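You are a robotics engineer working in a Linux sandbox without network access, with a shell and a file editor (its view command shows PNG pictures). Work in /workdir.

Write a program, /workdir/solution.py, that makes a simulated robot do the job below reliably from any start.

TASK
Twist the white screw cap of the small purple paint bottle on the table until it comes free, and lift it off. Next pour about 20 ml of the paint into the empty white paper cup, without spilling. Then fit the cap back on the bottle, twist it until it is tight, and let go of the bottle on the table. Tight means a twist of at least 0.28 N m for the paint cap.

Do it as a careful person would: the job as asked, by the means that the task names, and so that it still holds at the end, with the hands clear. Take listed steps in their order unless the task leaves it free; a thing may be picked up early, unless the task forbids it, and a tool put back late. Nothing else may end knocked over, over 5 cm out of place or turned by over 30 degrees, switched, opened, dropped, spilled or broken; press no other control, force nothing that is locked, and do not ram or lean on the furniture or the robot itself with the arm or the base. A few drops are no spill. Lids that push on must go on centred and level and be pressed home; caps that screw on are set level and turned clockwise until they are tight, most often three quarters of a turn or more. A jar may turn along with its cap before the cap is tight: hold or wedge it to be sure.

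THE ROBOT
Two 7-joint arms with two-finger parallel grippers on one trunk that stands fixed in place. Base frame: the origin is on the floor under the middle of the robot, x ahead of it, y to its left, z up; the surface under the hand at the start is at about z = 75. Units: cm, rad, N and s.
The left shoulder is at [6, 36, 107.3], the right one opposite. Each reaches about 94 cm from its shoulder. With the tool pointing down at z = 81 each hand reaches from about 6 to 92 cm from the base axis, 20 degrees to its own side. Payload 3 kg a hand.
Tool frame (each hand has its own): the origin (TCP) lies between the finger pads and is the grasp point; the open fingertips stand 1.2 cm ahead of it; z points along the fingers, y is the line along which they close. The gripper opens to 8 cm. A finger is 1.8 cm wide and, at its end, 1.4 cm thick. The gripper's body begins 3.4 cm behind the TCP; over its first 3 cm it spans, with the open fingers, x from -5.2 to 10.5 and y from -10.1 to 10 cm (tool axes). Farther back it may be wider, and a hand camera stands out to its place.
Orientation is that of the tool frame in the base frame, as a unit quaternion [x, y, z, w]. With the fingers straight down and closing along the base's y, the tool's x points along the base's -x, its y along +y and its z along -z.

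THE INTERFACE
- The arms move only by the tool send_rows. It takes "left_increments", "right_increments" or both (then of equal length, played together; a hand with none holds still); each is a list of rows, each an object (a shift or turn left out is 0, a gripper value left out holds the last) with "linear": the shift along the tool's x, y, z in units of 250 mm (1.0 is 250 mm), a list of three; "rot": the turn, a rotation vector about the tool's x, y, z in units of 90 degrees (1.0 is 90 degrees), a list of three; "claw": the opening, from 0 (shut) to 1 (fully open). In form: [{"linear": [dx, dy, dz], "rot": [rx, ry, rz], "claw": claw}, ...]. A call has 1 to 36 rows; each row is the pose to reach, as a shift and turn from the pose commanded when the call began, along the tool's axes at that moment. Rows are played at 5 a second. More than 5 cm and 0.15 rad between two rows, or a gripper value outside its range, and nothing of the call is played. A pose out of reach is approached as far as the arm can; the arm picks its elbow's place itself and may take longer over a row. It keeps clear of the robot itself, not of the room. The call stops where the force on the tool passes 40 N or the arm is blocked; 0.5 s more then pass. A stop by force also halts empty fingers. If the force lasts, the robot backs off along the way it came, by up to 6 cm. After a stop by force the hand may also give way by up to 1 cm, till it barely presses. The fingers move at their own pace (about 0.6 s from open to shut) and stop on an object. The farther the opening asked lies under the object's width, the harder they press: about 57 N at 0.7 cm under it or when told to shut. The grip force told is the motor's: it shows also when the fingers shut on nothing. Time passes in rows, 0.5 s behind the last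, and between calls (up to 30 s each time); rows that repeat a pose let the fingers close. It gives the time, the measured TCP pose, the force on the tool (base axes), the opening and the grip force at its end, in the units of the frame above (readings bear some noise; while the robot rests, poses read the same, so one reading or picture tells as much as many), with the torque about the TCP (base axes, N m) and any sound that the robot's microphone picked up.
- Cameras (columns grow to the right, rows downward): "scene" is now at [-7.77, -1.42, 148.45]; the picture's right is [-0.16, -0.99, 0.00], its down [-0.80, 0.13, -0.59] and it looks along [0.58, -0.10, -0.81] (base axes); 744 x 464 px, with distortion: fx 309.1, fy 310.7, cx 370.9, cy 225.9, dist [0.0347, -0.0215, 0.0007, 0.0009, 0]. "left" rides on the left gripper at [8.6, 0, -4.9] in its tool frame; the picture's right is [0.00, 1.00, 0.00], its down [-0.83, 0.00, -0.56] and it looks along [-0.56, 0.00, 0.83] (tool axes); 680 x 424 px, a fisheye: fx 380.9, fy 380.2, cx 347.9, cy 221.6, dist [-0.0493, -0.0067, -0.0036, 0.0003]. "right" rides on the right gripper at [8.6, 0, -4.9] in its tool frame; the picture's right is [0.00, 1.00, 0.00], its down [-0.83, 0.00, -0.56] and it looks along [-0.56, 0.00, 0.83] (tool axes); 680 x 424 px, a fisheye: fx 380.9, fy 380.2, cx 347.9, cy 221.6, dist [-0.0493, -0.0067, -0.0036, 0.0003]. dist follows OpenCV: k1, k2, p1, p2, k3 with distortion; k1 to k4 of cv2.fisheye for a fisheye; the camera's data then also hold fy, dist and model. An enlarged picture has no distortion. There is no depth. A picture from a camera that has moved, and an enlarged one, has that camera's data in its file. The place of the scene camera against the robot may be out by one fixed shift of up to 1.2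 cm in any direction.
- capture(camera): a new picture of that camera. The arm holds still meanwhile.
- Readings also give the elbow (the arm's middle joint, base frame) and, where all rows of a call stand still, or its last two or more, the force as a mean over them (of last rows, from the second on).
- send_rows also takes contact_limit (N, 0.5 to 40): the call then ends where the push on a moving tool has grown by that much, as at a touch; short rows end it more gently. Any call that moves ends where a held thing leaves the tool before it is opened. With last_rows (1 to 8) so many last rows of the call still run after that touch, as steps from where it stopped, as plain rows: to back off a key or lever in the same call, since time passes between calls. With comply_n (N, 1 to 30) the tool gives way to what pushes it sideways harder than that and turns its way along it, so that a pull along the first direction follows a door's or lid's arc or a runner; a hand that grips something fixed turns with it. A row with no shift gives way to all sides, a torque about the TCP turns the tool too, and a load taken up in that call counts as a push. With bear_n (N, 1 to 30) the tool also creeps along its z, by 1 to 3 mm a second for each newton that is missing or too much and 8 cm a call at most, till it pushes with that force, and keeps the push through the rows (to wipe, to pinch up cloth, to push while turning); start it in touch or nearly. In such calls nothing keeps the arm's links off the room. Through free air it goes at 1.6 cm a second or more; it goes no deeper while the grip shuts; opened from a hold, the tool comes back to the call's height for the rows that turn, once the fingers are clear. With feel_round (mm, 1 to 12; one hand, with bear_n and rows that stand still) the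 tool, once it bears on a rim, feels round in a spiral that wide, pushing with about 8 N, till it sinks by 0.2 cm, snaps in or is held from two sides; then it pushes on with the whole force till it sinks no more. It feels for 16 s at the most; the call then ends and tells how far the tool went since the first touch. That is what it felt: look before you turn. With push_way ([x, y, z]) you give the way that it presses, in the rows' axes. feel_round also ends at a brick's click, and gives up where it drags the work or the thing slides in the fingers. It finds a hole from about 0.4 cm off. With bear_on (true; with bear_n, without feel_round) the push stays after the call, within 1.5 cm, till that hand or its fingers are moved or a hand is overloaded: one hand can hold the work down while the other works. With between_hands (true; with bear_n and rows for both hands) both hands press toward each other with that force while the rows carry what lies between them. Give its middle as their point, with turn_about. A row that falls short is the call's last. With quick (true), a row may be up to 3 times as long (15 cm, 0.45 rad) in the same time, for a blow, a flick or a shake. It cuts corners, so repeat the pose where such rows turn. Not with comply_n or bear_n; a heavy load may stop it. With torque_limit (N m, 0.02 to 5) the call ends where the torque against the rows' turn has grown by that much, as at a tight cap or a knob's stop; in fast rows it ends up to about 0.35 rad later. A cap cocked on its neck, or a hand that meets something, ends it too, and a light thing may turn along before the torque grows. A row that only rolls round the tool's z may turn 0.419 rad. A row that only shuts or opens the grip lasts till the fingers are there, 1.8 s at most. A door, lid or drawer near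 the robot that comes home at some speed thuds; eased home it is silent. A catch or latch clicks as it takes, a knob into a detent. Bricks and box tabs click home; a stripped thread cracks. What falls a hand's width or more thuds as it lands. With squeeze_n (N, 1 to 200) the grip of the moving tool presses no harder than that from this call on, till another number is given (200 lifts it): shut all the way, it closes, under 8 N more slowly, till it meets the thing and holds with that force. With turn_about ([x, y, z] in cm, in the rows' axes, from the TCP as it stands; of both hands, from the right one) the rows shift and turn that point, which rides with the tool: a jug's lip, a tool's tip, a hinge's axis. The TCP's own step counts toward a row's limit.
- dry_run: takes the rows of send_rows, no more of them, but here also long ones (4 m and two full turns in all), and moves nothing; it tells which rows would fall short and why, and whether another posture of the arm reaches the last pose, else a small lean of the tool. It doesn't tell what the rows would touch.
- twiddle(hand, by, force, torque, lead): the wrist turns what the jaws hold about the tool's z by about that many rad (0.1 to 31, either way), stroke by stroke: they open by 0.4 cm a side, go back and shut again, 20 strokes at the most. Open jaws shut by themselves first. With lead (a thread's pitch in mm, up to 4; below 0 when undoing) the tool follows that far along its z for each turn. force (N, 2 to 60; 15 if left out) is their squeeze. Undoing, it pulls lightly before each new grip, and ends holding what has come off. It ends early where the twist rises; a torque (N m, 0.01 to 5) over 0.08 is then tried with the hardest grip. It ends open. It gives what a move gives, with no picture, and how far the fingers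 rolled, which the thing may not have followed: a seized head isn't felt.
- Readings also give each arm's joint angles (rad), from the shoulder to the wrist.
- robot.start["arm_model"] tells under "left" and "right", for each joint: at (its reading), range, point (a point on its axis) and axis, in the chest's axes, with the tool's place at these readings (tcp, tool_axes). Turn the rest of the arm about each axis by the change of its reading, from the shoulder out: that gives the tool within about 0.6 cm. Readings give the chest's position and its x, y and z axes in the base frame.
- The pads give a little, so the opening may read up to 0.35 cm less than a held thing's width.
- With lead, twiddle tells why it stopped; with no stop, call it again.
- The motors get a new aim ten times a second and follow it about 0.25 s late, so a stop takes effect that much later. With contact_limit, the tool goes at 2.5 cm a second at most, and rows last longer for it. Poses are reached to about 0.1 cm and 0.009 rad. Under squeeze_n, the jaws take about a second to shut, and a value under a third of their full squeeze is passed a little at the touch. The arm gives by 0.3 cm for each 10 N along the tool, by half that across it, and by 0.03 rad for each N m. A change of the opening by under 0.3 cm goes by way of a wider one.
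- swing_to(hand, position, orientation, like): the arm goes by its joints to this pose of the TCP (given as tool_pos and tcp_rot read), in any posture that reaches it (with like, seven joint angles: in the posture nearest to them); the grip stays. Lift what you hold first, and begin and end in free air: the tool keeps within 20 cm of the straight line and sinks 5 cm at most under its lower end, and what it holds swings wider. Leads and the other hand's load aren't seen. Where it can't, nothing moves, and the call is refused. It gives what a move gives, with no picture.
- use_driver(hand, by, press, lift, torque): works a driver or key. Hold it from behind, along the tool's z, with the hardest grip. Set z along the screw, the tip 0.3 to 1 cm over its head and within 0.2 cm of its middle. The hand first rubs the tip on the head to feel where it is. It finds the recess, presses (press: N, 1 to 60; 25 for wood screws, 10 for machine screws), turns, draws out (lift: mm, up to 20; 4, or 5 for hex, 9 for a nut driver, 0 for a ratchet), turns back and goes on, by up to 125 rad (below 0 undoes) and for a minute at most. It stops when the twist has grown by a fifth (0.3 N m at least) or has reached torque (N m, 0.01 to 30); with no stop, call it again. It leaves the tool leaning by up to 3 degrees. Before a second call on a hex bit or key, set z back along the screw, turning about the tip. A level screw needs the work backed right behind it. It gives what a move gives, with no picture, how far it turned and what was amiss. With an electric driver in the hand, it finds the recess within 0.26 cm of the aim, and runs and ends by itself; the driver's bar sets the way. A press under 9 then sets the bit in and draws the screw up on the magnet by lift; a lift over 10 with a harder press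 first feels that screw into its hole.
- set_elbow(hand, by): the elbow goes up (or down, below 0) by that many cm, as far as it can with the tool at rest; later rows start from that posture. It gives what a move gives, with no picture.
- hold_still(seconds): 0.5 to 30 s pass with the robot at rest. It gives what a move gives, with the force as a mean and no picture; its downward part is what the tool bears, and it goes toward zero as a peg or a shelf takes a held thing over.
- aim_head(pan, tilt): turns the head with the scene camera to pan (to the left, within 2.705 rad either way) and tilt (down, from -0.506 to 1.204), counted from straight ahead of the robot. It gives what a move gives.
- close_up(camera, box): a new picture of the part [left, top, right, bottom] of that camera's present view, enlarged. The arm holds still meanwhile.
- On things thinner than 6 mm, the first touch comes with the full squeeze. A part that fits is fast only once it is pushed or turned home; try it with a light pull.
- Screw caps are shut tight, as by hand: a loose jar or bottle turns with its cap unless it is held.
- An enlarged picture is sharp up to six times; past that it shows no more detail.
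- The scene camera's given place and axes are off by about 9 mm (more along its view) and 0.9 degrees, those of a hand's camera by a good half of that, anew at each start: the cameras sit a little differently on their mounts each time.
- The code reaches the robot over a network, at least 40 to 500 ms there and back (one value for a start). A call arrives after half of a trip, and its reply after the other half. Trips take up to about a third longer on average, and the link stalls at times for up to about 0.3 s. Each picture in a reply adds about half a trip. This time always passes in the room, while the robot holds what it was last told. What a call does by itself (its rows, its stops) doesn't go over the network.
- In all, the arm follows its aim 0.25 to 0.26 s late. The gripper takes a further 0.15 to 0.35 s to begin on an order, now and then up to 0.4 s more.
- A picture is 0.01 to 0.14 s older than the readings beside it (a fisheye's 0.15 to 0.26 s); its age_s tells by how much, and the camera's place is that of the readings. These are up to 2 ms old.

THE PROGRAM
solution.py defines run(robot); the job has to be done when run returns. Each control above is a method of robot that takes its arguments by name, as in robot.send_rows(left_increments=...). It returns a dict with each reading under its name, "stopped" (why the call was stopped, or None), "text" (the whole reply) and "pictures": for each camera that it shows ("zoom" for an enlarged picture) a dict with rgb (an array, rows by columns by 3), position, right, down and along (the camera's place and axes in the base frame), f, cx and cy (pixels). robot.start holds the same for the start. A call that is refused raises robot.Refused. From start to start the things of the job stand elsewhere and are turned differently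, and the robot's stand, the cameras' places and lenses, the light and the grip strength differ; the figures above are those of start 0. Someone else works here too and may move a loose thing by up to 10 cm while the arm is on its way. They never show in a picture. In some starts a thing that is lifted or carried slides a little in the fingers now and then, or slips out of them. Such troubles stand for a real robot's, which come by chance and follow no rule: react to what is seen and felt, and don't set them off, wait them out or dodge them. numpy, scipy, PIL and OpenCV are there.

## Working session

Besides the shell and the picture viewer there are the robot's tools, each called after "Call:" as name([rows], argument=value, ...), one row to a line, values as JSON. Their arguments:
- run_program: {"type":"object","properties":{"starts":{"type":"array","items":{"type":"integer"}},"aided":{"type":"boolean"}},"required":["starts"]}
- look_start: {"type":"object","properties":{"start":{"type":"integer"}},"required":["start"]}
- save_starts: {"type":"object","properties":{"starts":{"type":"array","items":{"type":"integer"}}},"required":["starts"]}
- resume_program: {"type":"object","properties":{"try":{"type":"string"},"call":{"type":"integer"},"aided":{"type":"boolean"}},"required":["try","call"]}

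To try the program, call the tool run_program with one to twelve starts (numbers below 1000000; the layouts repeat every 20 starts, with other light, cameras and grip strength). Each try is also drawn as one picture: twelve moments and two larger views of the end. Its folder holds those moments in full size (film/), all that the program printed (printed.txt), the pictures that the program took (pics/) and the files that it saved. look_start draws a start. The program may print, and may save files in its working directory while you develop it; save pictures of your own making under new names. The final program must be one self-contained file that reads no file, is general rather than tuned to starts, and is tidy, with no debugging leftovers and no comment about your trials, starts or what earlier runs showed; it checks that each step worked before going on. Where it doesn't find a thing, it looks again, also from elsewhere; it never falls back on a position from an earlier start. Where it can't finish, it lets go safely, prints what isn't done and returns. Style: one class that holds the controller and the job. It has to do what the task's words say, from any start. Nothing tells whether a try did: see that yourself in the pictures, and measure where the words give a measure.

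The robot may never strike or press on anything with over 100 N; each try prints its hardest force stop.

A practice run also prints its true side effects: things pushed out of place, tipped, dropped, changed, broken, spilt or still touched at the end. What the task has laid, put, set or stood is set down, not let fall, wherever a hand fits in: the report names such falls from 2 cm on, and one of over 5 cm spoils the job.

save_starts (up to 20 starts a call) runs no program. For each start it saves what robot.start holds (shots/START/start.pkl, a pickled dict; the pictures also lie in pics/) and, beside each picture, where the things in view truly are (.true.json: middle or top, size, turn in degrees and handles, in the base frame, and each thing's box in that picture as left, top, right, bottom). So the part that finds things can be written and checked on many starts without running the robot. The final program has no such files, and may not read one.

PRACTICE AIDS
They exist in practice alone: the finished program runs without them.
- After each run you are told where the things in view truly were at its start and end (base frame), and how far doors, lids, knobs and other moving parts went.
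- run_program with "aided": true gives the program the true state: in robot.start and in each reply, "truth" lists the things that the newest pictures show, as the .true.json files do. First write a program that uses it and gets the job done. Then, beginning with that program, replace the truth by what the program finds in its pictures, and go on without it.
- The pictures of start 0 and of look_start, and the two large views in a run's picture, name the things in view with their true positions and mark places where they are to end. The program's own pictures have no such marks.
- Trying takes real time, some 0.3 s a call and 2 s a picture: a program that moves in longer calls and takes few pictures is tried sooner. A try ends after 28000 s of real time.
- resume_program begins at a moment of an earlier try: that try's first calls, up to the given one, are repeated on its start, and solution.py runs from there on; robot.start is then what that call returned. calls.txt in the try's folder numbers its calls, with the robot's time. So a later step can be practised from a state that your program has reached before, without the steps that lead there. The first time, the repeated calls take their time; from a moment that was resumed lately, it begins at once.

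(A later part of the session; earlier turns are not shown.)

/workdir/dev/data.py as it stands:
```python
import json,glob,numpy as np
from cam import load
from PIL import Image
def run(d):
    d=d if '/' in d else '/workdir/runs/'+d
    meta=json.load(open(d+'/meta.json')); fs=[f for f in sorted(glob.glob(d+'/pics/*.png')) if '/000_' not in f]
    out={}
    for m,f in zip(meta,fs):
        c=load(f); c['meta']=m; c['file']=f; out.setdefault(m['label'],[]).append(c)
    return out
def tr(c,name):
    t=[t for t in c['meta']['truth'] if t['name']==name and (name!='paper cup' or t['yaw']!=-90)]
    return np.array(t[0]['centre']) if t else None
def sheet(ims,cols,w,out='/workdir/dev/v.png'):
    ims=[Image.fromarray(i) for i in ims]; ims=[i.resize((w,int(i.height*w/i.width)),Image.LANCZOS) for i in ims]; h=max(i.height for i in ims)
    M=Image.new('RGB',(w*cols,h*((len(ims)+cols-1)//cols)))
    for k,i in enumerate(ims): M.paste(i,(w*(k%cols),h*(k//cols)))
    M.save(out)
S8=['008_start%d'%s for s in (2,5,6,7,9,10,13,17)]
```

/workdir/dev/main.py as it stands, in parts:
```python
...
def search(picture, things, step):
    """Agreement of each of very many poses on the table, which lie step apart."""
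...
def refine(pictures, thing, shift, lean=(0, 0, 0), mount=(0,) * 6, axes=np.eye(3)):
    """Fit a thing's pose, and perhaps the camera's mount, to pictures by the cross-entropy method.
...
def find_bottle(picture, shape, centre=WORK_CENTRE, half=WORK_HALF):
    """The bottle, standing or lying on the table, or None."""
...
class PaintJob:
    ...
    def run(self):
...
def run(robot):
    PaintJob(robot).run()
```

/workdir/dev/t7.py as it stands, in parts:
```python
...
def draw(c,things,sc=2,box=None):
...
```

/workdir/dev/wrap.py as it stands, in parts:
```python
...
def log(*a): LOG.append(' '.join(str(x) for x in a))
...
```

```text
truly, at the end (base frame, cm): paint bottle middle [46.9, 0.1, 79.4], turned 122.0 degrees; paper cup middle [73.0, -18.6, 78.8], turned -152.0 degrees; craft stick middle [58.5, -37.0, 75.1], turned -78.0 degrees; paper cup middle [65.0, -46.5, 78.6], turned -90.0 degrees; pouring flap middle [72.7, -37.5, 84.7], turned to -0.0 degrees (shut 0.0, open 100.0); sifting flap middle [72.3, -35.0, 84.7], turned to -0.0 degrees (shut 0.0, open 100.0); fabric blossom middle [61.9, 30.4, 75.6], turned -90.0 degrees; glitter shaker middle [72.5, -36.2, 79.7], turned -82.0 degrees; pouring flap middle [77.3, -45.8, 84.7], turned to -0.0 degrees (shut 0.0, open 100.0); sifting flap middle [77.7, -43.3, 84.7], turned to -0.0 degrees (shut 0.0, open 100.0); fabric blossom middle [61.8, 23.8, 75.6], turned -65.0 degrees; paper plate middle [65.0, 27.2, 75.8], turned -90.0 degrees; fabric blossom middle [68.2, 30.3, 75.6], turned -40.0 degrees; glitter shaker middle [77.5, -44.5, 79.7], turned -100.0 degrees; kitchen scale tare button middle [57.9, 68.7, 76.9], slid to -0.0 (shut 0.0, open 0.2); fabric blossom middle [68.3, 23.9, 75.6], turned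 -15.0 degrees
truly, parts that move: sifting flap turns from 0 (shut) to 100 (open) degrees: -0 at the start, -0 to -0 on the way, -0 at the end; lamp head turns from -40 (shut) to 40 (open) degrees: 0 at the start, 0 to 0 on the way, 0 at the end; pouring flap turns from 0 (shut) to 100 (open) degrees: -0 at the start, -0 to -0 on the way, -0 at the end; sifting flap turns from 0 (shut) to 100 (open) degrees: -0 at the start, -0 to -0 on the way, -0 at the end; pouring flap turns from 0 (shut) to 100 (open) degrees: -0 at the start, -0 to -0 on the way, -0 at the end; kitchen scale tare button slides from 0 (shut) to 2 (open) mm: -0 at the start, -0 to -0 on the way, -0 at the end; lamp button slides from 0 (shut) to 3 (open) mm: -0 at the start, -0 to -0 on the way, -0 at the end; sifting flap turns from 0 (shut) to 100 (open) degrees: -0 at the start, -0 to -0 on the way, -0 at the end
Poured 22.0 ml.
The cap is tight: 0.46 N m after 254 degrees.
The job is done.

start 25: the program ran to its end; ended at 248 s after 117 calls; force stops 0; side effects: none; picture: runs/011_start25/film.png
truly, at the start (base frame, cm): paint bottle middle [59.1, -18.6, 79.4], turned 96.0 degrees; paper cup middle [84.5, -2.0, 78.8], turned 78.0 degrees; paint cap middle [59.1, -18.6, 83.4], turned 96.0 degrees; sifting flap middle [77.3, -35.0, 84.7], turned to -0.0 degrees (shut 0.0, open 100.0); pouring flap middle [77.7, -37.4, 84.7], turned to -0.0 degrees (shut 0.0, open 100.0); fabric blossom middle [66.8, 23.8, 75.6], turned -65.0 degrees; craft stick middle [63.5, -37.0, 75.1], turned -78.0 degrees; paper cup middle [70.0, -46.5, 78.6], turned -90.0 degrees; glitter shaker middle [77.5, -36.2, 79.7], turned -82.0 degrees; sifting flap middle [82.7, -43.3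, 84.7], turned to -0.0 degrees (shut 0.0, open 100.0); fabric blossom middle [66.9, 30.4, 75.6], turned -90.0 degrees; paper plate middle [70.0, 27.2, 75.8], turned -90.0 degrees; pouring flap middle [82.3, -45.7, 84.7], turned to -0.0 degrees (shut 0.0, open 100.0); fabric blossom middle [73.3, 23.9, 75.6], turned -15.0 degrees; lamp head middle [91.1, -12.5, 120.6], turned to 0.0 degrees (shut -40.0, open 40.0); tool drawer middle [56.0, 21.0, 66.1], slid to 0.0 (shut 0.0, open 31.0)
truly, at the end (base frame, cm): paint bottle middle [47.0, 0.0, 79.4], turned 123.0 degrees; paper cup middle [84.5, -2.0, 78.8], turned 78.0 degrees; craft stick middle [63.5, -37.0, 75.1], turned -78.0 degrees; paper cup middle [70.0, -46.5, 78.6], turned -90.0 degrees; fabric blossom middle [66.9, 30.4, 75.6], turned -90.0 degrees; pouring flap middle [77.7, -37.4, 84.7], turned to -0.0 degrees (shut 0.0, open 100.0); sifting flap middle [77.3, -35.0, 84.7], turned to -0.0 degrees (shut 0.0, open 100.0); fabric blossom middle [66.8, 23.8, 75.6], turned -65.0 degrees; paper plate middle [70.0, 27.2, 75.8], turned -90.0 degrees; glitter shaker middle [77.5, -36.2, 79.7], turned -82.0 degrees; supply drawer middle [56.0, -51.0, 66.1], slid to 0.0 (shut 0.0, open 31.0); pouring flap middle [82.3, -45.7, 84.7], turned to -0.0 degrees (shut 0.0, open 100.0); fabric blossom middle [73.2, 30.3, 75.6], turned -40.0 degrees; sifting flap middle [82.7, -43.3, 84.7], turned to -0.0 degrees (shut 0.0, open 100.0); kitchen scale tare button middle [62.9, 68.7, 76.9], slid to -0.0 (shut 0.0, open 0.2)
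truly, parts that move: sifting flap turns from 0 (shut) to 100 (open) degrees: -0 at the start, -0 to -0 on the way, -0 at the end; pouring flap turns from 0 (shut) to 100 (open) degrees: -0 at the start, -0 to -0 on the way, -0 at the end; sifting flap turns from 0 (shut) to 100 (open) degrees: -0 at the start, -0 to -0 on the way, -0 at the end; pouring flap turns from 0 (shut) to 100 (open) degrees: -0 at the start, -0 to -0 on the way, -0 at the end; lamp head turns from -40 (shut) to 40 (open) degrees: 0 at the start, 0 to 0 on the way, 0 at the end; tool drawer slides from 0 (shut) to 310 (open) mm: 0 at the start, 0 to 0 on the way, 0 at the end; supply drawer slides from 0 (shut) to 310 (open) mm: 0 at the start, 0 to 0 on the way, 0 at the end; kitchen scale tare button slides from 0 (shut) to 2 (open) mm: -0 at the start, -0 to -0 on the way, -0 at the end
Poured 22.4 ml.
The cap is tight: 0.44 N m after 253 degrees.
The job is done.

start 26: the program ran to its end; ended at 140 s after 62 calls; force stops 0; side effects: paint purple tipped; picture: runs/011_start26/film.png
truly, at the start (base frame, cm): paint bottle middle [57.1, -19.5, 79.4], turned 16.0 degrees; paper cup middle [78.8, -10.0, 78.8], turned 55.0 degrees; paint cap middle [57.1, -19.5, 83.4], turned 16.0 degrees; pouring flap middle [72.7, -32.4, 84.7], turned to -0.0 degrees (shut 0.0, open 100.0); sifting flap middle [72.3, -30.0, 84.7], turned to -0.0 degrees (shut 0.0, open 100.0); paper cup middle [65.0, -41.5, 78.6], turned -90.0 degrees; craft stick middle [58.5, -32.0, 75.1], turned -78.0 degrees; pouring flap middle [77.3, -40.7, 84.7], turned to -0.0 degrees (shut 0.0, open 100.0); glitter shaker middle [72.5, -31.2, 79.7], turned -82.0 degrees; glitter shaker middle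 [77.5, -39.5, 79.7], turned -100.0 degrees; sifting flap middle [82.2, -46.3, 84.7], turned to -0.0 degrees (shut 0.0, open 100.0); glitter shaker middle [82.5, -47.5, 79.7], turned -76.0 degrees
truly, at the end (base frame, cm): paint bottle middle [45.6, -9.4, 76.6], turned 85.0 degrees; paper cup middle [78.8, -10.0, 78.8], turned 55.0 degrees; paper cup middle [65.0, -41.5, 78.6], turned -90.0 degrees; fabric blossom middle [61.9, 35.4, 75.6], turned -90.0 degrees; craft stick middle [58.5, -32.0, 75.1], turned -78.0 degrees; pouring flap middle [72.7, -32.4, 84.7], turned to -0.0 degrees (shut 0.0, open 100.0); sifting flap middle [72.3, -30.0, 84.7], turned to -0.0 degrees (shut 0.0, open 100.0); fabric blossom middle [61.8, 28.8, 75.6], turned -65.0 degrees; paper plate middle [65.0, 32.2, 75.8], turned -90.0 degrees; fabric blossom middle [68.2, 35.3, 75.6], turned -40.0 degrees; pouring flap middle [77.3, -40.7, 84.7], turned to -0.0 degrees (shut 0.0, open 100.0); sifting flap middle [77.7, -38.3, 84.7], turned to -0.0 degrees (shut 0.0, open 100.0); glitter shaker middle [72.5, -31.2, 79.7], turned -82.0 degrees; fabric blossom middle [68.3, 28.9, 75.6], turned -15.0 degrees; glitter shaker middle [77.5, -39.5, 79.7], turned -100.0 degrees; sifting flap middle [82.2, -46.3, 84.7], turned to -0.0 degrees (shut 0.0, open 100.0)
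truly, parts that move: pouring flap turns from 0 (shut) to 100 (open) degrees: -0 at the start, -0 to -0 on the way, -0 at the end; sifting flap turns from 0 (shut) to 100 (open) degrees: -0 at the start, -0 to -0 on the way, -0 at the end; pouring flap turns from 0 (shut) to 100 (open) degrees: -0 at the start, -0 to -0 on the way, -0 at the end; sifting flap turns from 0 (shut) to 100 (open) degrees: -0 at the start, -0 to -0 on the way, -0 at the end; sifting flap turns from 0 (shut) to 100 (open) degrees: -0 at the start, -0 to -0 on the way, -0 at the end; lamp head turns from -40 (shut) to 40 (open) degrees: 0 at the start, 0 to 0 on the way, 0 at the end; sifting flap turns from 0 (shut) to 100 (open) degrees: -0 at the start, -0 to -0 on the way, -0 at the end; pouring flap turns from 0 (shut) to 100 (open) degrees: -0 at the start, -0 to -0 on the way, -0 at the end
Setback: the right hand lost what it held.
Setback: the bottle no longer lies where it was seen.
Setback: the bottle no longer lies where it was seen.
Setback: the bottle no longer lies where it was seen.
Setback: the bottle no longer lies where it was seen.
Not done: the bottle was not opened and no paint was poured.

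start 28: the program ran to its end; ended at 258 s after 117 calls; force stops 0; side effects: none; picture: runs/011_start28/film.png
truly, at the start (base frame, cm): paint bottle middle [55.5, -14.5, 79.4], turned 100.0 degrees; paper cup middle [85.7, 10.0, 78.8], turned -34.0 degrees; paint cap middle [55.5, -14.5, 83.4], turned 100.0 degrees; craft stick middle [58.5, -27.0, 75.1], turned -78.0 degrees; sifting flap middle [72.3, -25.0, 84.7], turned to -0.0 degrees (shut 0.0, open 100.0); pouring flap middle [72.7, -27.4, 84.7], turned to -0.0 degrees (shut 0.0, open 100.0); paper cup middle [65.0, -36.5, 78.6], turned -90.0 degrees; glitter shaker middle [72.5, -26.2, 79.7], turned -82.0 degrees; sifting flap middle [77.7, -33.3, 84.7], turned to -0.0 degrees (shut 0.0, open 100.0); pouring flap middle [77.3, -35.7, 84.7], turned to -0.0 degrees (shut 0.0, open 100.0); lamp head middle [86.0, -2.5, 120.6], turned to 0.0 degrees (shut -40.0, open 40.0); fabric blossom middle [61.8, 33.8, 75.6], turned -65.0 degrees; glitter shaker middle [77.5, -34.5, 79.7], turned -100.0 degrees; fabric blossom middle [68.3, 33.9, 75.6], turned -15.0 degrees; paper plate middle [65.0, 37.2, 75.8], turned -90.0 degrees; fabric blossom middle [61.9, 40.4, 75.6], turned -90.0 degrees
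truly, at the end (base frame, cm): paint bottle middle [47.0, 0.0, 79.4], turned 127.0 degrees; paper cup middle [85.7, 10.0, 78.8], turned -34.0 degrees; paper cup middle [65.0, -36.5, 78.6], turned -90.0 degrees; fabric blossom middle [61.9, 40.4, 75.6], turned -90.0 degrees; fabric blossom middle [61.8, 33.8, 75.6], turned -65.0 degrees; paper plate middle [65.0, 37.2, 75.8], turned -90.0 degrees; craft stick middle [58.5, -27.0, 75.1], turned -78.0 degrees; pouring flap middle [72.7, -27.4, 84.7], turned to -0.0 degrees (shut 0.0, open 100.0); fabric blossom middle [68.2, 40.3, 75.6], turned -40.0 degrees; sifting flap middle [72.3, -25.0, 84.7], turned to -0.0 degrees (shut 0.0, open 100.0); fabric blossom middle [68.3, 33.9, 75.6], turned -15.0 degrees; pouring flap middle [77.3, -35.7, 84.7], turned to -0.0 degrees (shut 0.0, open 100.0); sifting flap middle [77.7, -33.3, 84.7], turned to -0.0 degrees (shut 0.0, open 100.0); glitter shaker middle [72.5, -26.2, 79.7], turned -82.0 degrees; glitter shaker middle [77.5, -34.5, 79.7], turned -100.0 degrees; sifting flap middle [82.2, -41.3, 84.7], turned to -0.0 degrees (shut 0.0, open 100.0)
truly, parts that move: sifting flap turns from 0 (shut) to 100 (open) degrees: -0 at the start, -0 to -0 on the way, -0 at the end; pouring flap turns from 0 (shut) to 100 (open) degrees: -0 at the start, -0 to -0 on the way, -0 at the end; sifting flap turns from 0 (shut) to 100 (open) degrees: -0 at the start, -0 to -0 on the way, -0 at the end; pouring flap turns from 0 (shut) to 100 (open) degrees: -0 at the start, -0 to -0 on the way, -0 at the end; lamp head turns from -40 (shut) to 40 (open) degrees: 0 at the start, 0 to 0 on the way, 0 at the end; sifting flap turns from 0 (shut) to 100 (open) degrees: -0 at the start,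 -0 to -0 on the way, -0 at the end; pouring flap turns from 0 (shut) to 100 (open) degrees: -0 at the start, -0 to -0 on the way, -0 at the end; sifting flap turns from 0 (shut) to 100 (open) degrees: -0 at the start, -0 to -0 on the way, -0 at the end
Poured 22.4 ml.
The cap is tight: 0.43 N m after 254 degrees.
The job is done.

start 29: the program ran to its end; ended at 216 s after 117 calls; force stops 0; side effects: none; picture: runs/011_start29/film.png
truly, at the start (base frame, cm): paint bottle middle [56.3, -1.3, 79.4], turned -88.0 degrees; paper cup middle [76.4, -0.8, 78.8], turned -125.0 degrees; sifting flap middle [67.3, -30.0, 84.7], turned to -0.0 degrees (shut 0.0, open 100.0); pouring flap middle [67.7, -32.4, 84.7], turned to -0.0 degrees (shut 0.0, open 100.0); sifting flap middle [72.7, -38.3, 84.7], turned to -0.0 degrees (shut 0.0, open 100.0); pouring flap middle [72.3, -40.7, 84.7], turned to -0.0 degrees (shut 0.0, open 100.0); lamp head middle [81.0, -7.5, 120.6], turned to 0.0 degrees (shut -40.0, open 40.0); glitter shaker middle [67.5, -31.2, 79.7], turned -82.0 degrees; paper cup middle [60.0, -41.5, 78.6], turned -90.0 degrees; paint cap middle [56.3, -1.3, 83.4], turned -88.0 degrees; fabric blossom middle [56.8, 28.8, 75.6], turned -65.0 degrees; glitter shaker middle [72.5, -39.5, 79.7], turned -100.0 degrees; sifting flap middle [77.2, -46.3, 84.7], turned to -0.0 degrees (shut 0.0, open 100.0); craft stick middle [53.5, -32.0, 75.1], turned -78.0 degrees; fabric blossom middle [63.3, 28.9, 75.6], turned -15.0 degrees; paper plate middle [60.0, 32.2, 75.8], turned -90.0 degrees
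truly, at the end (base frame, cm): paint bottle middle [47.1, 0.0, 79.4], turned -88.0 degrees; paper cup middle [76.4, -0.8, 78.8], turned -125.0 degrees; paper cup middle [60.0, -41.5, 78.6], turned -90.0 degrees; pouring flap middle [67.7, -32.4, 84.7], turned to -0.0 degrees (shut 0.0, open 100.0); fabric blossom middle [56.9, 35.4, 75.6], turned -90.0 degrees; sifting flap middle [67.3, -30.0, 84.7], turned to -0.0 degrees (shut 0.0, open 100.0); craft stick middle [53.5, -32.0, 75.1], turned -78.0 degrees; pouring flap middle [72.3, -40.7, 84.7], turned to -0.0 degrees (shut 0.0, open 100.0); fabric blossom middle [56.8, 28.8, 75.6], turned -65.0 degrees; paper plate middle [60.0, 32.2, 75.8], turned -90.0 degrees; sifting flap middle [72.7, -38.3, 84.7], turned to -0.0 degrees (shut 0.0, open 100.0); fabric blossom middle [63.2, 35.3, 75.6], turned -40.0 degrees; glitter shaker middle [67.5, -31.2, 79.7], turned -82.0 degrees; fabric blossom middle [63.3, 28.9, 75.6], turned -15.0 degrees; glitter shaker middle [72.5, -39.5, 79.7], turned -100.0 degrees; sifting flap middle [77.2, -46.3, 84.7], turned to -0.0 degrees (shut 0.0, open 100.0)
truly, parts that move: sifting flap turns from 0 (shut) to 100 (open) degrees: -0 at the start, -0 to -0 on the way, -0 at the end; pouring flap turns from 0 (shut) to 100 (open) degrees: -0 at the start, -0 to -0 on the way, -0 at the end; sifting flap turns from 0 (shut) to 100 (open) degrees: -0 at the start, -0 to -0 on the way, -0 at the end; pouring flap turns from 0 (shut) to 100 (open) degrees: -0 at the start, -0 to -0 on the way, -0 at the end; lamp head turns from -40 (shut) to 40 (open) degrees: 0 at the start, 0 to 0 on the way, 0 at the end; sifting flap turns from 0 (shut) to 100 (open) degrees: -0 at the start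, -0 to -0 on the way, -0 at the end; sifting flap turns from 0 (shut) to 100 (open) degrees: -0 at the start, -0 to -0 on the way, -0 at the end; pouring flap turns from 0 (shut) to 100 (open) degrees: -0 at the start, -0 to -0 on the way, -0 at the end
Poured 20.6 ml.
The cap is tight: 0.48 N m after 254 degrees.
The job is done.

start 30: the program ran to its end; ended at 210 s after 113 calls; force stops 0; side effects: none; picture: runs/011_start30/film.png
truly, at the start (base frame, cm): paint bottle middle [56.1, 13.0, 79.4], turned -33.0 degrees; paper cup middle [71.1, -0.9, 78.8], turned -153.0 degrees; paint cap middle [56.1, 13.0, 83.4], turned -33.0 degrees; fabric blossom middle [56.8, 28.8, 75.6], turned -65.0 degrees; fabric blossom middle [56.9, 35.4, 75.6], turned -90.0 degrees; paper plate middle [60.0, 32.2, 75.8], turned -90.0 degrees; lamp head middle [81.0, -7.5, 120.6], turned to 0.0 degrees (shut -40.0, open 40.0); fabric blossom middle [63.3, 28.9, 75.6], turned -15.0 degrees; fabric blossom middle [63.2, 35.3, 75.6], turned -40.0 degrees; sifting flap middle [67.3, -30.0, 84.7], turned to -0.0 degrees (shut 0.0, open 100.0); pouring flap middle [67.7, -32.5, 84.7], turned to -0.0 degrees (shut 0.0, open 100.0); glitter shaker middle [67.5, -31.2, 79.7], turned -82.0 degrees; craft stick middle [53.5, -32.0, 75.1], turned -78.0 degrees; sifting flap middle [72.7, -38.3, 84.7], turned to -0.0 degrees (shut 0.0, open 100.0); paper cup middle [75.5, 46.0, 78.6], turned -90.0 degrees; pouring flap middle [72.3, -40.8, 84.7], turned to -0.0 degrees (shut 0.0, open 100.0)
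truly, at the end (base frame, cm): paint bottle middle [46.9, 0.1, 79.4], turned -52.0 degrees; paper cup middle [71.1, -0.9, 78.8], turned -153.0 degrees; paper cup middle [60.0, -41.5, 78.6], turned -90.0 degrees; pouring flap middle [67.7, -32.5, 84.7], turned to -0.0 degrees (shut 0.0, open 100.0); fabric blossom middle [56.9, 35.4, 75.6], turned -90.0 degrees; sifting flap middle [67.3, -30.0, 84.7], turned to -0.0 degrees (shut 0.0, open 100.0); craft stick middle [53.5, -32.0, 75.1], turned -78.0 degrees; fabric blossom middle [56.8, 28.8, 75.6], turned -65.0 degrees; pouring flap middle [72.3, -40.8, 84.7], turned to -0.0 degrees (shut 0.0, open 100.0); paper plate middle [60.0, 32.2, 75.8], turned -90.0 degrees; sifting flap middle [72.7, -38.3, 84.7], turned to -0.0 degrees (shut 0.0, open 100.0); fabric blossom middle [63.2, 35.3, 75.6], turned -40.0 degrees; glitter shaker middle [67.5, -31.2, 79.7], turned -82.0 degrees; fabric blossom middle [63.3, 28.9, 75.6], turned -15.0 degrees; glitter shaker middle [72.5, -39.5, 79.7], turned -100.0 degrees; sifting flap middle [77.2, -46.3, 84.7], turned to -0.0 degrees (shut 0.0, open 100.0)
truly, parts that move: lamp head turns from -40 (shut) to 40 (open) degrees: 0 at the start, 0 to 0 on the way, 0 at the end; sifting flap turns from 0 (shut) to 100 (open) degrees: -0 at the start, -0 to -0 on the way, -0 at the end; pouring flap turns from 0 (shut) to 100 (open) degrees: -0 at the start, -0 to -0 on the way, -0 at the end; sifting flap turns from 0 (shut) to 100 (open) degrees: -0 at the start, -0 to -0 on the way, -0 at the end; pouring flap turns from 0 (shut) to 100 (open) degrees: -0 at the start, -0 to -0 on the way, -0 at the end; lamp button slides from 0 (shut) to 3 (open) mm: -0 at the start, -0 to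 -0 on the way, -0 at the end; kitchen scale tare button slides from 0 (shut) to 2 (open) mm: -0 at the start, -0 to -0 on the way, -0 at the end; sifting flap turns from 0 (shut) to 100 (open) degrees: -0 at the start, -0 to -0 on the way, -0 at the end
Poured 19.9 ml.
The cap is tight: 0.43 N m after 254 degrees.
The job is done.

start 31: the program ran to its end; ended at 206 s after 114 calls; force stops 0; side effects: none; picture: runs/011_start31/film.png
truly, at the start (base frame, cm): paint bottle middle [55.7, 0.8, 79.4], turned 50.0 degrees; paper cup middle [68.1, -0.4, 78.8], turned 151.0 degrees; sifting flap middle [67.3, -30.0, 84.7], turned to -0.0 degrees (shut 0.0, open 100.0); pouring flap middle [67.7, -32.5, 84.7], turned to -0.0 degrees (shut 0.0, open 100.0); paint cap middle [55.7, 0.8, 83.4], turned 50.0 degrees; glitter shaker middle [67.5, -31.2, 79.7], turned -82.0 degrees; sifting flap middle [72.7, -38.3, 84.7], turned to -0.0 degrees (shut 0.0, open 100.0); pouring flap middle [72.3, -40.8, 84.7], turned to -0.0 degrees (shut 0.0, open 100.0); craft stick middle [53.5, -32.0, 75.1], turned -78.0 degrees; fabric blossom middle [56.8, 28.8, 75.6], turned -65.0 degrees; paper plate middle [60.0, 32.2, 75.8], turned -90.0 degrees; fabric blossom middle [63.3, 28.9, 75.6], turned -15.0 degrees; fabric blossom middle [56.9, 35.4, 75.6], turned -90.0 degrees; paper cup middle [60.0, -41.5, 78.6], turned -90.0 degrees; fabric blossom middle [63.2, 35.3, 75.6], turned -40.0 degrees; glitter shaker middle [72.5, -39.5, 79.7], turned -100.0 degrees
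truly, at the end (base frame, cm): paint bottle middle [47.3, 0.1, 79.4], turned 50.0 degrees; paper cup middle [68.1, -0.4, 78.8], turned 151.0 degrees; paper cup middle [60.0, -41.5, 78.6], turned -90.0 degrees; pouring flap middle [67.7, -32.5, 84.7], turned to -0.0 degrees (shut 0.0, open 100.0); sifting flap middle [67.3, -30.0, 84.7], turned to -0.0 degrees (shut 0.0, open 100.0); fabric blossom middle [56.9, 35.4, 75.6], turned -90.0 degrees; craft stick middle [53.5, -32.0, 75.1], turned -78.0 degrees; pouring flap middle [72.3, -40.8, 84.7], turned to -0.0 degrees (shut 0.0, open 100.0); fabric blossom middle [56.8, 28.8, 75.6], turned -65.0 degrees; sifting flap middle [72.7, -38.3, 84.7], turned to -0.0 degrees (shut 0.0, open 100.0); paper plate middle [60.0, 32.2, 75.8], turned -90.0 degrees; fabric blossom middle [63.2, 35.3, 75.6], turned -40.0 degrees; glitter shaker middle [67.5, -31.2, 79.7], turned -82.0 degrees; fabric blossom middle [63.3, 28.9, 75.6], turned -15.0 degrees; glitter shaker middle [72.5, -39.5, 79.7], turned -100.0 degrees; sifting flap middle [77.2, -46.3, 84.7], turned to -0.0 degrees (shut 0.0, open 100.0)
truly, parts that move: sifting flap turns from 0 (shut) to 100 (open) degrees: -0 at the start, -0 to -0 on the way, -0 at the end; pouring flap turns from 0 (shut) to 100 (open) degrees: -0 at the start, -0 to -0 on the way, -0 at the end; sifting flap turns from 0 (shut) to 100 (open) degrees: -0 at the start, -0 to -0 on the way, -0 at the end; pouring flap turns from 0 (shut) to 100 (open) degrees: -0 at the start, -0 to -0 on the way, -0 at the end; sifting flap turns from 0 (shut) to 100 (open) degrees: -0 at the start, -0 to -0 on the way, -0 at the end; sifting flap turns from 0 (shut) to 100 (open) degrees: -0 at the start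, -0 to -0 on the way, -0 at the end; pouring flap turns from 0 (shut) to 100 (open) degrees: -0 at the start, -0 to -0 on the way, -0 at the end
Setback: the right hand lost what it held.
Poured 20.3 ml.
The cap is tight: 0.43 N m after 254 degrees.
The job is done.

start 32: the program ran to its end; ended at 205 s after 112 calls; force stops 0; side effects: none; picture: runs/011_start32/film.png
truly, at the start (base frame, cm): paint bottle middle [64.1, 6.1, 79.4], turned -171.0 degrees; paper cup middle [82.0, 2.5, 78.8], turned -156.0 degrees; paint cap middle [64.1, 6.1, 83.4], turned -171.0 degrees; fabric blossom middle [66.9, 30.4, 75.6], turned -90.0 degrees; fabric blossom middle [66.8, 23.8, 75.6], turned -65.0 degrees; paper plate middle [70.0, 27.2, 75.8], turned -90.0 degrees; fabric blossom middle [73.2, 30.3, 75.6], turned -40.0 degrees; fabric blossom middle [73.3, 23.9, 75.6], turned -15.0 degrees; sifting flap middle [77.3, -35.0, 84.7], turned to -0.0 degrees (shut 0.0, open 100.0); lamp head middle [91.0, -12.5, 120.6], turned to 0.0 degrees (shut -40.0, open 40.0); craft stick middle [63.5, -37.0, 75.1], turned -78.0 degrees; pouring flap middle [77.7, -37.5, 84.7], turned to -0.0 degrees (shut 0.0, open 100.0); glitter shaker middle [77.5, -36.2, 79.7], turned -82.0 degrees; tool drawer middle [56.0, 21.0, 66.1], slid to 0.0 (shut 0.0, open 31.0)
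truly, at the end (base frame, cm): paint bottle middle [46.9, 0.0, 79.4], turned -164.0 degrees; paper cup middle [82.0, 2.5, 78.8], turned -156.0 degrees; craft stick middle [63.5, -37.0, 75.1], turned -78.0 degrees; paper cup middle [70.0, -46.5, 78.6], turned -90.0 degrees; pouring flap middle [77.7, -37.5, 84.7], turned to -0.0 degrees (shut 0.0, open 100.0); fabric blossom middle [66.9, 30.4, 75.6], turned -90.0 degrees; sifting flap middle [77.3, -35.0, 84.7], turned to -0.0 degrees (shut 0.0, open 100.0); fabric blossom middle [66.8, 23.8, 75.6], turned -65.0 degrees; glitter shaker middle [77.5, -36.2, 79.7], turned -82.0 degrees; paper plate middle [70.0, 27.2, 75.8], turned -90.0 degrees; pouring flap middle [82.3, -45.8, 84.7], turned to -0.0 degrees (shut 0.0, open 100.0); fabric blossom middle [73.2, 30.3, 75.6], turned -40.0 degrees; sifting flap middle [82.7, -43.3, 84.7], turned to -0.0 degrees (shut 0.0, open 100.0); kitchen scale tare button middle [62.9, 68.7, 76.9], slid to -0.0 (shut 0.0, open 0.2)
truly, parts that move: sifting flap turns from 0 (shut) to 100 (open) degrees: -0 at the start, -0 to -0 on the way, -0 at the end; lamp head turns from -40 (shut) to 40 (open) degrees: 0 at the start, 0 to 0 on the way, 0 at the end; pouring flap turns from 0 (shut) to 100 (open) degrees: -0 at the start, -0 to -0 on the way, -0 at the end; tool drawer slides from 0 (shut) to 310 (open) mm: 0 at the start, 0 to 0 on the way, 0 at the end; pouring flap turns from 0 (shut) to 100 (open) degrees: -0 at the start, -0 to -0 on the way, -0 at the end; sifting flap turns from 0 (shut) to 100 (open) degrees: -0 at the start, -0 to -0 on the way, -0 at the end; supply drawer slides from 0 (shut) to 310 (open) mm: 0 at the start, 0 to 0 on the way, 0 at the end;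 pouring flap turns from 0 (shut) to 100 (open) degrees: -0 at the start, -0 to -0 on the way, -0 at the end
Poured 20.2 ml.
The cap is tight: 0.48 N m after 254 degrees.
The job is done.

start 34: the program ran to its end; ended at 210 s after 117 calls; force stops 0; side effects: none; picture: runs/011_start34/film.png
truly, at the start (base frame, cm): paint bottle middle [58.8, -4.7, 79.4], turned 136.0 degrees; paper cup middle [84.1, 0.1, 78.8], turned -147.0 degrees; paint cap middle [58.8, -4.7, 83.4], turned 136.0 degrees; fabric blossom middle [66.8, 28.8, 75.6], turned -65.0 degrees; sifting flap middle [77.3, -30.0, 84.7], turned to -0.0 degrees (shut 0.0, open 100.0); craft stick middle [63.5, -32.0, 75.1], turned -78.0 degrees; pouring flap middle [77.7, -32.5, 84.7], turned to -0.0 degrees (shut 0.0, open 100.0); paper plate middle [70.0, 32.2, 75.8], turned -90.0 degrees; fabric blossom middle [73.3, 28.9, 75.6], turned -15.0 degrees; fabric blossom middle [66.9, 35.4, 75.6], turned -90.0 degrees; paper cup middle [70.0, -41.5, 78.6], turned -90.0 degrees; fabric blossom middle [73.2, 35.3, 75.6], turned -40.0 degrees; glitter shaker middle [77.5, -31.2, 79.7], turned -82.0 degrees; sifting flap middle [82.7, -38.3, 84.7], turned to -0.0 degrees (shut 0.0, open 100.0); pouring flap middle [82.3, -40.8, 84.7], turned to -0.0 degrees (shut 0.0, open 100.0); tool drawer middle [56.0, 26.0, 66.1], slid to 0.0 (shut 0.0, open 31.0)
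truly, at the end (base frame, cm): paint bottle middle [47.1, -0.2, 79.4], turned 151.0 degrees; paper cup middle [84.1, 0.1, 78.8], turned -147.0 degrees; craft stick middle [63.5, -32.0, 75.1], turned -78.0 degrees; paper cup middle [70.0, -41.5, 78.6], turned -90.0 degrees; fabric blossom middle [66.9, 35.4, 75.6], turned -90.0 degrees; fabric blossom middle [66.8, 28.8, 75.6], turned -65.0 degrees; paper plate middle [70.0, 32.2, 75.8], turned -90.0 degrees; pouring flap middle [77.7, -32.5, 84.7], turned to -0.0 degrees (shut 0.0, open 100.0); sifting flap middle [77.3, -30.0, 84.7], turned to -0.0 degrees (shut 0.0, open 100.0); fabric blossom middle [73.2, 35.3, 75.6], turned -40.0 degrees; supply drawer middle [55.9, -46.0, 66.1], slid to 0.0 (shut 0.0, open 31.0); fabric blossom middle [73.3, 28.9, 75.6], turned -15.0 degrees; pouring flap middle [82.3, -40.8, 84.7], turned to -0.0 degrees (shut 0.0, open 100.0); glitter shaker middle [77.5, -31.2, 79.7], turned -82.0 degrees; sifting flap middle [82.7, -38.3, 84.7], turned to -0.0 degrees (shut 0.0, open 100.0); tool drawer middle [56.0, 26.0, 66.1], slid to 0.0 (shut 0.0, open 31.0)
truly, parts that move: sifting flap turns from 0 (shut) to 100 (open) degrees: -0 at the start, -0 to -0 on the way, -0 at the end; pouring flap turns from 0 (shut) to 100 (open) degrees: -0 at the start, -0 to -0 on the way, -0 at the end; sifting flap turns from 0 (shut) to 100 (open) degrees: -0 at the start, -0 to -0 on the way, -0 at the end; pouring flap turns from 0 (shut) to 100 (open) degrees: -0 at the start, -0 to -0 on the way, -0 at the end; tool drawer slides from 0 (shut) to 310 (open) mm: 0 at the start, 0 to 0 on the way, 0 at the end; sifting flap turns from 0 (shut) to 100 (open) degrees: -0 at the start, -0 to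 -0 on the way, -0 at the end; supply drawer slides from 0 (shut) to 310 (open) mm: 0 at the start, 0 to 0 on the way, 0 at the end; pouring flap turns from 0 (shut) to 100 (open) degrees: -0 at the start, -0 to -0 on the way, -0 at the end
Poured 20.6 ml.
The cap is tight: 0.45 N m after 253 degrees.
The job is done.
```

```bash
cd /workdir; sed -i 's/q \[[^]]*\] //' /dev/null 2>/dev/null; cat > dev/lg.sh <<'E'
#!/bin/bash
# usage: lg.sh run first last
awk -v a=$2 -v b=$3 '/^[0-9]/{n=$1} n>=a&&n<=b' /workdir/runs/$1/log.txt | sed -E 's/ F \[[^]]*\] T [-0-9.]+//; s/stopped in row/ROW/' | cut -c1-${4:-190}
E
chmod +x dev/lg.sh; dev/lg.sh 011_start26 24 46; echo; grep -n -B1 -E "w 0\.0|left the tool" runs/011_start20/log.txt runs/011_start31/log.txt | sed -E 's/q \[[^]]*\] //; s/ F \[[^]]*\] T [-0-9.]+//'| cut -c1-200
```

```text
24 45.1 fetch_bottle/pick_up/move r [57.09, -19.6, 83.97] q [ 0.5  0.4 -0.2  2.3  0.2  0.5  1.6] w 8.01 7.99 
25 46.9 fetch_bottle/pick_up/grip r [57.09, -19.59, 83.99] q [ 0.5  0.4 -0.2  2.3  0.2  0.5  1.6] w 2.6 7.99 
26 48.5 pick_up/shift/move r [57.16, -19.46, 85.96] q [ 0.5  0.3 -0.2  2.3  0.1  0.6  1.6] w 2.6 7.99 
27 51.3 open_bottle/hold_bottle/move r [49.44, -4.8, 91.72] q [ 0.7  0.2 -0.1  2.3  0.   0.7  1.8] w 0.0 7.99 ROW 11 (right hand): the held thing left the tool; the commanded pose
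28 52.9 rise/shift/move r [49.46, -4.9, 94.83] q [ 0.7  0.1 -0.1  2.2  0.   0.8  1.8] w 0.0 7.99 
29 56.6 sightings/park/move r [44.91, -41.93, 105.97] q [ 0.5 -0.6 -0.6  2.6 -0.3  1.1  0.1] w 0.0 7.99 
30 58.1 sightings/park/move l [45.03, 41.97, 105.96] q [-0.1  0.2 -0.5  2.3  1.1  2.  -2.6] w 0.0 7.99 
31 59.3 fetch_bottle/look_for/sightings r [44.91, -41.93, 105.97] q [ 0.5 -0.6 -0.6  2.6 -0.3  1.1  0.1] w 0.0 7.99 
32 60.5 fetch_bottle/look_for/sightings r [44.91, -41.93, 105.97] q [ 0.5 -0.6 -0.6  2.6 -0.3  1.1  0.1] w 0.0 7.99 
33 60.5 PIC sightings [('bottle', [45.6, -9.4, 76.6], 91), ('cup', [78.8, -10.0, 78.8], 0)]
34 63.0 turn_holder/park/move l [45.03, 41.97, 106.08] q [-0.1  0.2 -0.5  2.3  1.1  2.  -2.6] w 0.0 7.99 
35 67.3 raise_fallen_bottle/turn_holder/swing l [45.03, 41.96, 106.13] q [-0.1 -0.5 -0.1  2.6 -0.   1.  -0.1] w 0.0 7.99 
36 73.6 fetch_bottle/raise_fallen_bottle/move l [46.38, -7.07, 94.77] q [ 0.6  0.3  0.2  2.  -0.1  0.8 -2.3] w 0.0 7.99 
37 73.6 PIC raise_fallen_bottle [('bottle', [45.6, -9.4, 76.6], 91), ('cup', [78.8, -10.0, 78.8], 0), ('cap', [41.7, -8.9, 76.6], 91)]
38 75.7 sightings/park/move r [45.04, -42.02, 106.1] q [ 0.5 -0.5 -0.6  2.5 -0.3  1.1  0.1] w 0.0 7.99 
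39 82.0 sightings/park/move l [45.3, 41.86, 106.23] q [-0.  -0.5 -0.1  2.6 -0.1  1.  -0.1] w 0.0 7.99 
40 83.2 fetch_bottle/look_for/sightings r [45.05, -42.01, 106.1] q [ 0.5 -0.5 -0.6  2.5 -0.3  1.1  0.1] w 0.0 7.99 
41 84.5 fetch_bottle/look_for/sightings r [45.05, -42.01, 106.1] q [ 0.5 -0.5 -0.6  2.5 -0.3  1.1  0.1] w 0.0 7.99 
42 84.5 PIC sightings [('bottle', [45.6, -9.4, 76.6], 91), ('cup', [78.8, -10.0, 78.8], 0)]
43 91.9 fetch_bottle/raise_fallen_bottle/move l [46.55, -7.2, 94.6] q [ 0.6  0.3  0.2  2.  -0.1  0.8 -2.3] w 0.0 7.99 
44 91.9 PIC raise_fallen_bottle [('bottle', [45.6, -9.4, 76.6], 91), ('cup', [78.8, -10.0, 78.8], 0), ('cap', [41.7, -8.9, 76.6], 91)]
45 94.0 sightings/park/move r [45.03, -42.02, 105.99] q [ 0.5 -0.6 -0.6  2.6 -0.3  1.1  0.1] w 0.0 7.99 
46 100.4 sightings/park/move l [44.72, 42.09, 105.88] q [-0.  -0.5 -0.1  2.6 -0.1  1.  -0.1] w 0.0 7.99 

runs/011_start20/log.txt-37-26 49.5 pick_up/shift/move r [57.4, 15.17, 85.99] w 2.58 8.01 
runs/011_start20/log.txt:38:27 51.7 open_bottle/hold_bottle/move r [51.05, 5.89, 90.68] w 0.0 8.01 stopped in row 8 (right hand): the held thing left the tool; the commanded pose 
runs/011_start20/log.txt:39:28 53.4 rise/shift/move r [51.07, 5.93, 94.85] w 0.0 8.01 
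runs/011_start20/log.txt:40:29 57.7 sightings/park/move r [45.19, -41.84, 106.07] w 0.0 8.01 
runs/011_start20/log.txt:41:30 59.2 sightings/park/move l [44.93, 41.94, 105.95] w 0.0 8.01 
runs/011_start20/log.txt:42:31 60.4 fetch_bottle/look_for/sightings r [45.19, -41.83, 106.07] w 0.0 8.01 
runs/011_start20/log.txt:43:32 61.6 fetch_bottle/look_for/sightings r [45.19, -41.83, 106.07] w 0.0 8.01 
--
runs/011_start20/log.txt-74-60 126.6 lay_cap_down/set_down/move r [47.01, -15.95, 97.08] w 2.6 3.12 
runs/011_start20/log.txt:75:61 130.3 lay_cap_down/set_down/move r [47.17, -15.92, 77.99] w 0.0 3.12 stopped in row 13 (right hand): the held thing left the tool; the commanded pose
--
runs/011_start20/log.txt-145-113 210.7 seat_cap/meet_at_station/move l [46.93, 0.05, 88.34] w 2.59 3.08 
runs/011_start20/log.txt:146:114 214.2 rise/shift/move r [46.99, -15.91, 97.49] w 0.0 3.08 stopped in row 13 (right hand): the held thing left the tool; the commanded pose
--
runs/011_start31/log.txt-46-37 74.1 rise/shift/move r [47.01, -0.0, 96.92] w 2.61 3.13 
runs/011_start31/log.txt:47:38 79.5 pour/lay_cap_down/move r [47.16, -16.05, 97.16] w 0.0 3.12 stopped in row 24 (right hand): the held thing left the tool; the commanded pose
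```

```bash
cd /workdir/dev; cat > t8.py <<'E'
from t7 import *
P=run('011_start26'); ims=[c['rgb'] for c in P['sightings'][2:4]+P['raise_fallen_bottle'][:2]]
sheet(ims,2,680)
E
python t8.py
```

```text
(no output)
```

View /workdir/dev/v.png

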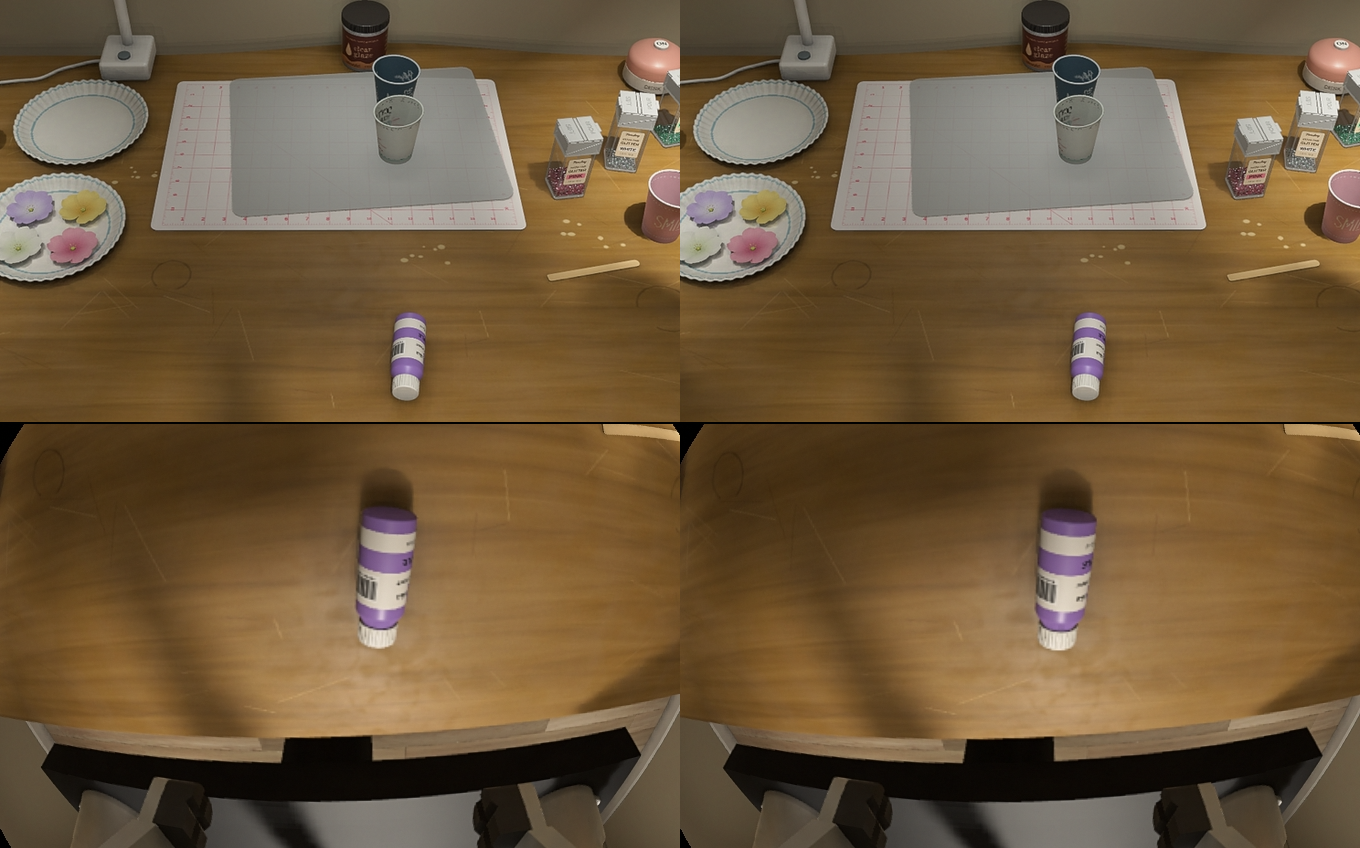

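```bash
cd /workdir; dev/lg.sh 011_start20 33 58 170; cd dev; cat > t8.py <<'E'
from t7 import *
import time
P=run('011_start26'); ims=[]
for c in P['sightings'][2:3]+P['raise_fallen_bottle'][:1]:
    old=M.best_pose
    def bp(p,th,step,least):
        sc=M.search(p,th,step); o=np.argsort(-sc)[:3]; print(len(sc),[(round(sc[i],2),th.base[i],th.axis[i]) for i in o]); return old(p,th,step,0)
    M.best_pose=bp; t0=time.time()
    b=M.find_bottle(c,M.SHUT_BOTTLE,np.array([50,-8,75.]),16); M.best_pose=old; print(time.time()-t0)
    t,m,_=M.refine([c],b,(.4,.4,.3),(0,0,.08)); print(t.base,t.axis,m)
    ims.append(draw(c,[t],3,300))
sheet(ims,2,600)
E
python t8.py
```

```text
33 61.6 PIC sightings [('bottle', [54.7, 11.1, 79.4], 0), ('cup', [82.5, 6.8, 78.8], 0)]
34 64.3 hold_bottle/fetch_bottle/release r [45.18, -41.83, 106.11] q [ 0.7 -0.7 -0.8  2.5 -0.5  1.1  0.3] w 7.99 8.01 
35 68.8 fetch_bottle/survey_bottle/move r [54.25, 11.42, 99.86] q [ 1.3  0.5 -0.6  1.6  0.3  1.1 -0.7] w 7.99 8.01 
36 68.8 PIC survey_bottle [('bottle', [54.7, 11.1, 79.4], 0), ('cup', [82.5, 6.8, 78.8], 0), ('cap', [54.7, 11.1, 83.4], 0)]
37 71.8 fetch_bottle/survey_bottle/move r [54.52, 11.01, 87.96] q [ 1.1  0.7 -0.4  1.7  0.3  0.9 -1.4] w 7.99 8.01 
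38 71.8 PIC survey_bottle [('bottle', [54.7, 11.1, 79.4], 0), ('cup', [82.5, 6.8, 78.8], 0), ('cap', [54.7, 11.1, 83.4], 0)]
39 76.1 fetch_bottle/survey_bottle/move r [54.55, 11.54, 88.04] q [ 1.3  0.7 -0.7  1.7  0.5  0.9 -0.1] w 7.99 8.01 
40 76.1 PIC survey_bottle [('bottle', [54.7, 11.1, 79.4], 0), ('cup', [82.5, 6.8, 78.8], 0), ('cap', [54.7, 11.1, 83.4], 0)]
41 80.3 fetch_bottle/survey_bottle/move r [54.5, 11.06, 87.97] q [ 1.5  0.9 -0.9  1.7  0.8  1.   1.3] w 7.99 8.01 
42 80.3 PIC survey_bottle [('bottle', [54.7, 11.1, 79.4], 0), ('cup', [82.5, 6.8, 78.8], 0), ('cap', [54.7, 11.1, 83.4], 0)]
   FIT survey_bottle paint bottle [54.67 11.18 75.  ] [0. 0. 1.] d [0.17 0.18 0.  ] 0.8 [ 0.01  0.02 -0.02  0.   -0.    0.  ] ERR [-0.03  0.08  0.  ]
43 83.8 fetch_bottle/pick_up/move r [54.67, 11.13, 86.98] q [ 1.5  0.9 -0.9  1.6  0.8  1.   1.3] w 7.99 8.01 
44 86.1 fetch_bottle/pick_up/touch r [54.6, 11.17, 84.29] q [ 1.5  0.9 -0.8  1.6  0.8  1.   1.3] w 7.99 8.01 
45 86.1 PIC pick_up [('bottle', [54.7, 11.1, 79.4], 0), ('cup', [82.5, 6.8, 78.8], 0), ('cap', [54.7, 11.1, 83.4], 0)]
   FIT pick_up paint bottle [54.67 11.19 75.  ] [0. 0. 1.] d [0. 0. 0.] 0.78  ERR [-0.03  0.09  0.  ]
46 88.0 fetch_bottle/pick_up/move r [54.68, 11.16, 84.0] q [ 1.4  0.9 -0.8  1.6  0.8  1.   1.3] w 7.99 8.01 
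47 89.5 fetch_bottle/pick_up/grip r [54.68, 11.16, 84.01] q [ 1.4  0.9 -0.8  1.6  0.8  1.   1.3] w 2.6 8.01 
48 91.2 pick_up/shift/move r [54.67, 11.17, 85.91] q [ 1.5  0.9 -0.8  1.6  0.8  1.   1.3] w 2.6 8.01 
49 94.1 open_bottle/hold_bottle/move r [47.01, -0.02, 93.59] q [ 1.9  0.5 -1.2  2.2  0.6  0.9  1.4] w 2.6 8.01 
50 96.5 hold_bottle/draw_holder_back/move l [47.04, 27.96, 99.5] q [-0.1  0.2 -0.3  2.5  1.3  1.8 -2.7] w 2.6 8.01 
51 99.2 open_bottle/hold_bottle/move l [47.06, 7.92, 88.53] q [ 0.2  0.5  0.   2.4  1.8  1.5 -2.9] w 2.6 8.01 
52 99.2 PIC check_top_grip [('bottle', [47.0, 0.0, 89.0], 0), ('cup', [82.5, 6.8, 78.8], 0), ('cap', [47.0, 0.0, 93.0], 0)]
   FIT check_top_grip paint bottle [47.01  0.07 84.56] [-0.   -0.01  1.  ] d [ 0.01 -0.01 -0.02] 0.75  ERR [ 0.    0.04 -0.04]
53 101.6 open_bottle/hold_bottle/move l [47.03, 0.11, 88.53] q [ 0.3  0.5  0.1  2.3  1.9  1.4 -2.9] w 2.6 8.01 
54 103.6 open_bottle/hold_bottle/grip l [47.02, 0.11, 88.53] q [ 0.3  0.5  0.1  2.3  1.9  1.4 -2.9] w 2.6 3.17 
55 111.5 open_bottle/unscrew/roll r [47.06, 0.01, 93.78] q [ 1.4  0.2 -0.6  2.2  0.2  0.8 -1.9] w 2.6 3.12 
56 115.8 open_bottle/unscrew/roll r [47.03, 0.02, 93.96] q [ 1.1  0.2 -0.4  2.2  0.1  0.7 -3.6] w 2.6 3.12 
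57 118.1 open_bottle/unscrew/touch r [47.0, 0.0, 95.42] q [ 1.1  0.2 -0.4  2.2  0.1  0.8 -3.6] w 2.6 3.12 
58 119.6 rise/shift/move r [46.98, -0.13, 97.05] q [ 1.1  0.1 -0.4  2.2  0.1  0.8 -3.6] w 2.6 3.12 
6025 [(np.float64(0.53), array([50.58, -7.46, 76.7 ]), array([-1.  ,  0.07,  0.  ])), (np.float64(0.42), array([50.46, -7.87, 76.7 ]), array([-0.98,  0.21,  0.  ])), (np.float64(0.41), array([50.46, -8.37, 76.7 ]), array([-0.98,  0.21,  0.  ]))]
0.4876580238342285
[50.24 -7.69 76.56] [-0.99  0.12  0.  ] 0.8453155617010392
6610 [(np.float64(0.31), array([42.46, -9.08, 76.7 ]), array([ 0.99, -0.14,  0.  ])), (np.float64(0.29), array([39.96, -8.58, 76.7 ]), array([ 0.99, -0.14,  0.  ])), (np.float64(0.28), array([39.9, -9.5, 76.7]), array([1., 0., 0.]))]
0.432086706161499
[42.39 -9.44 76.04] [ 1.   -0.09  0.  ] 0.4230299894591899
```

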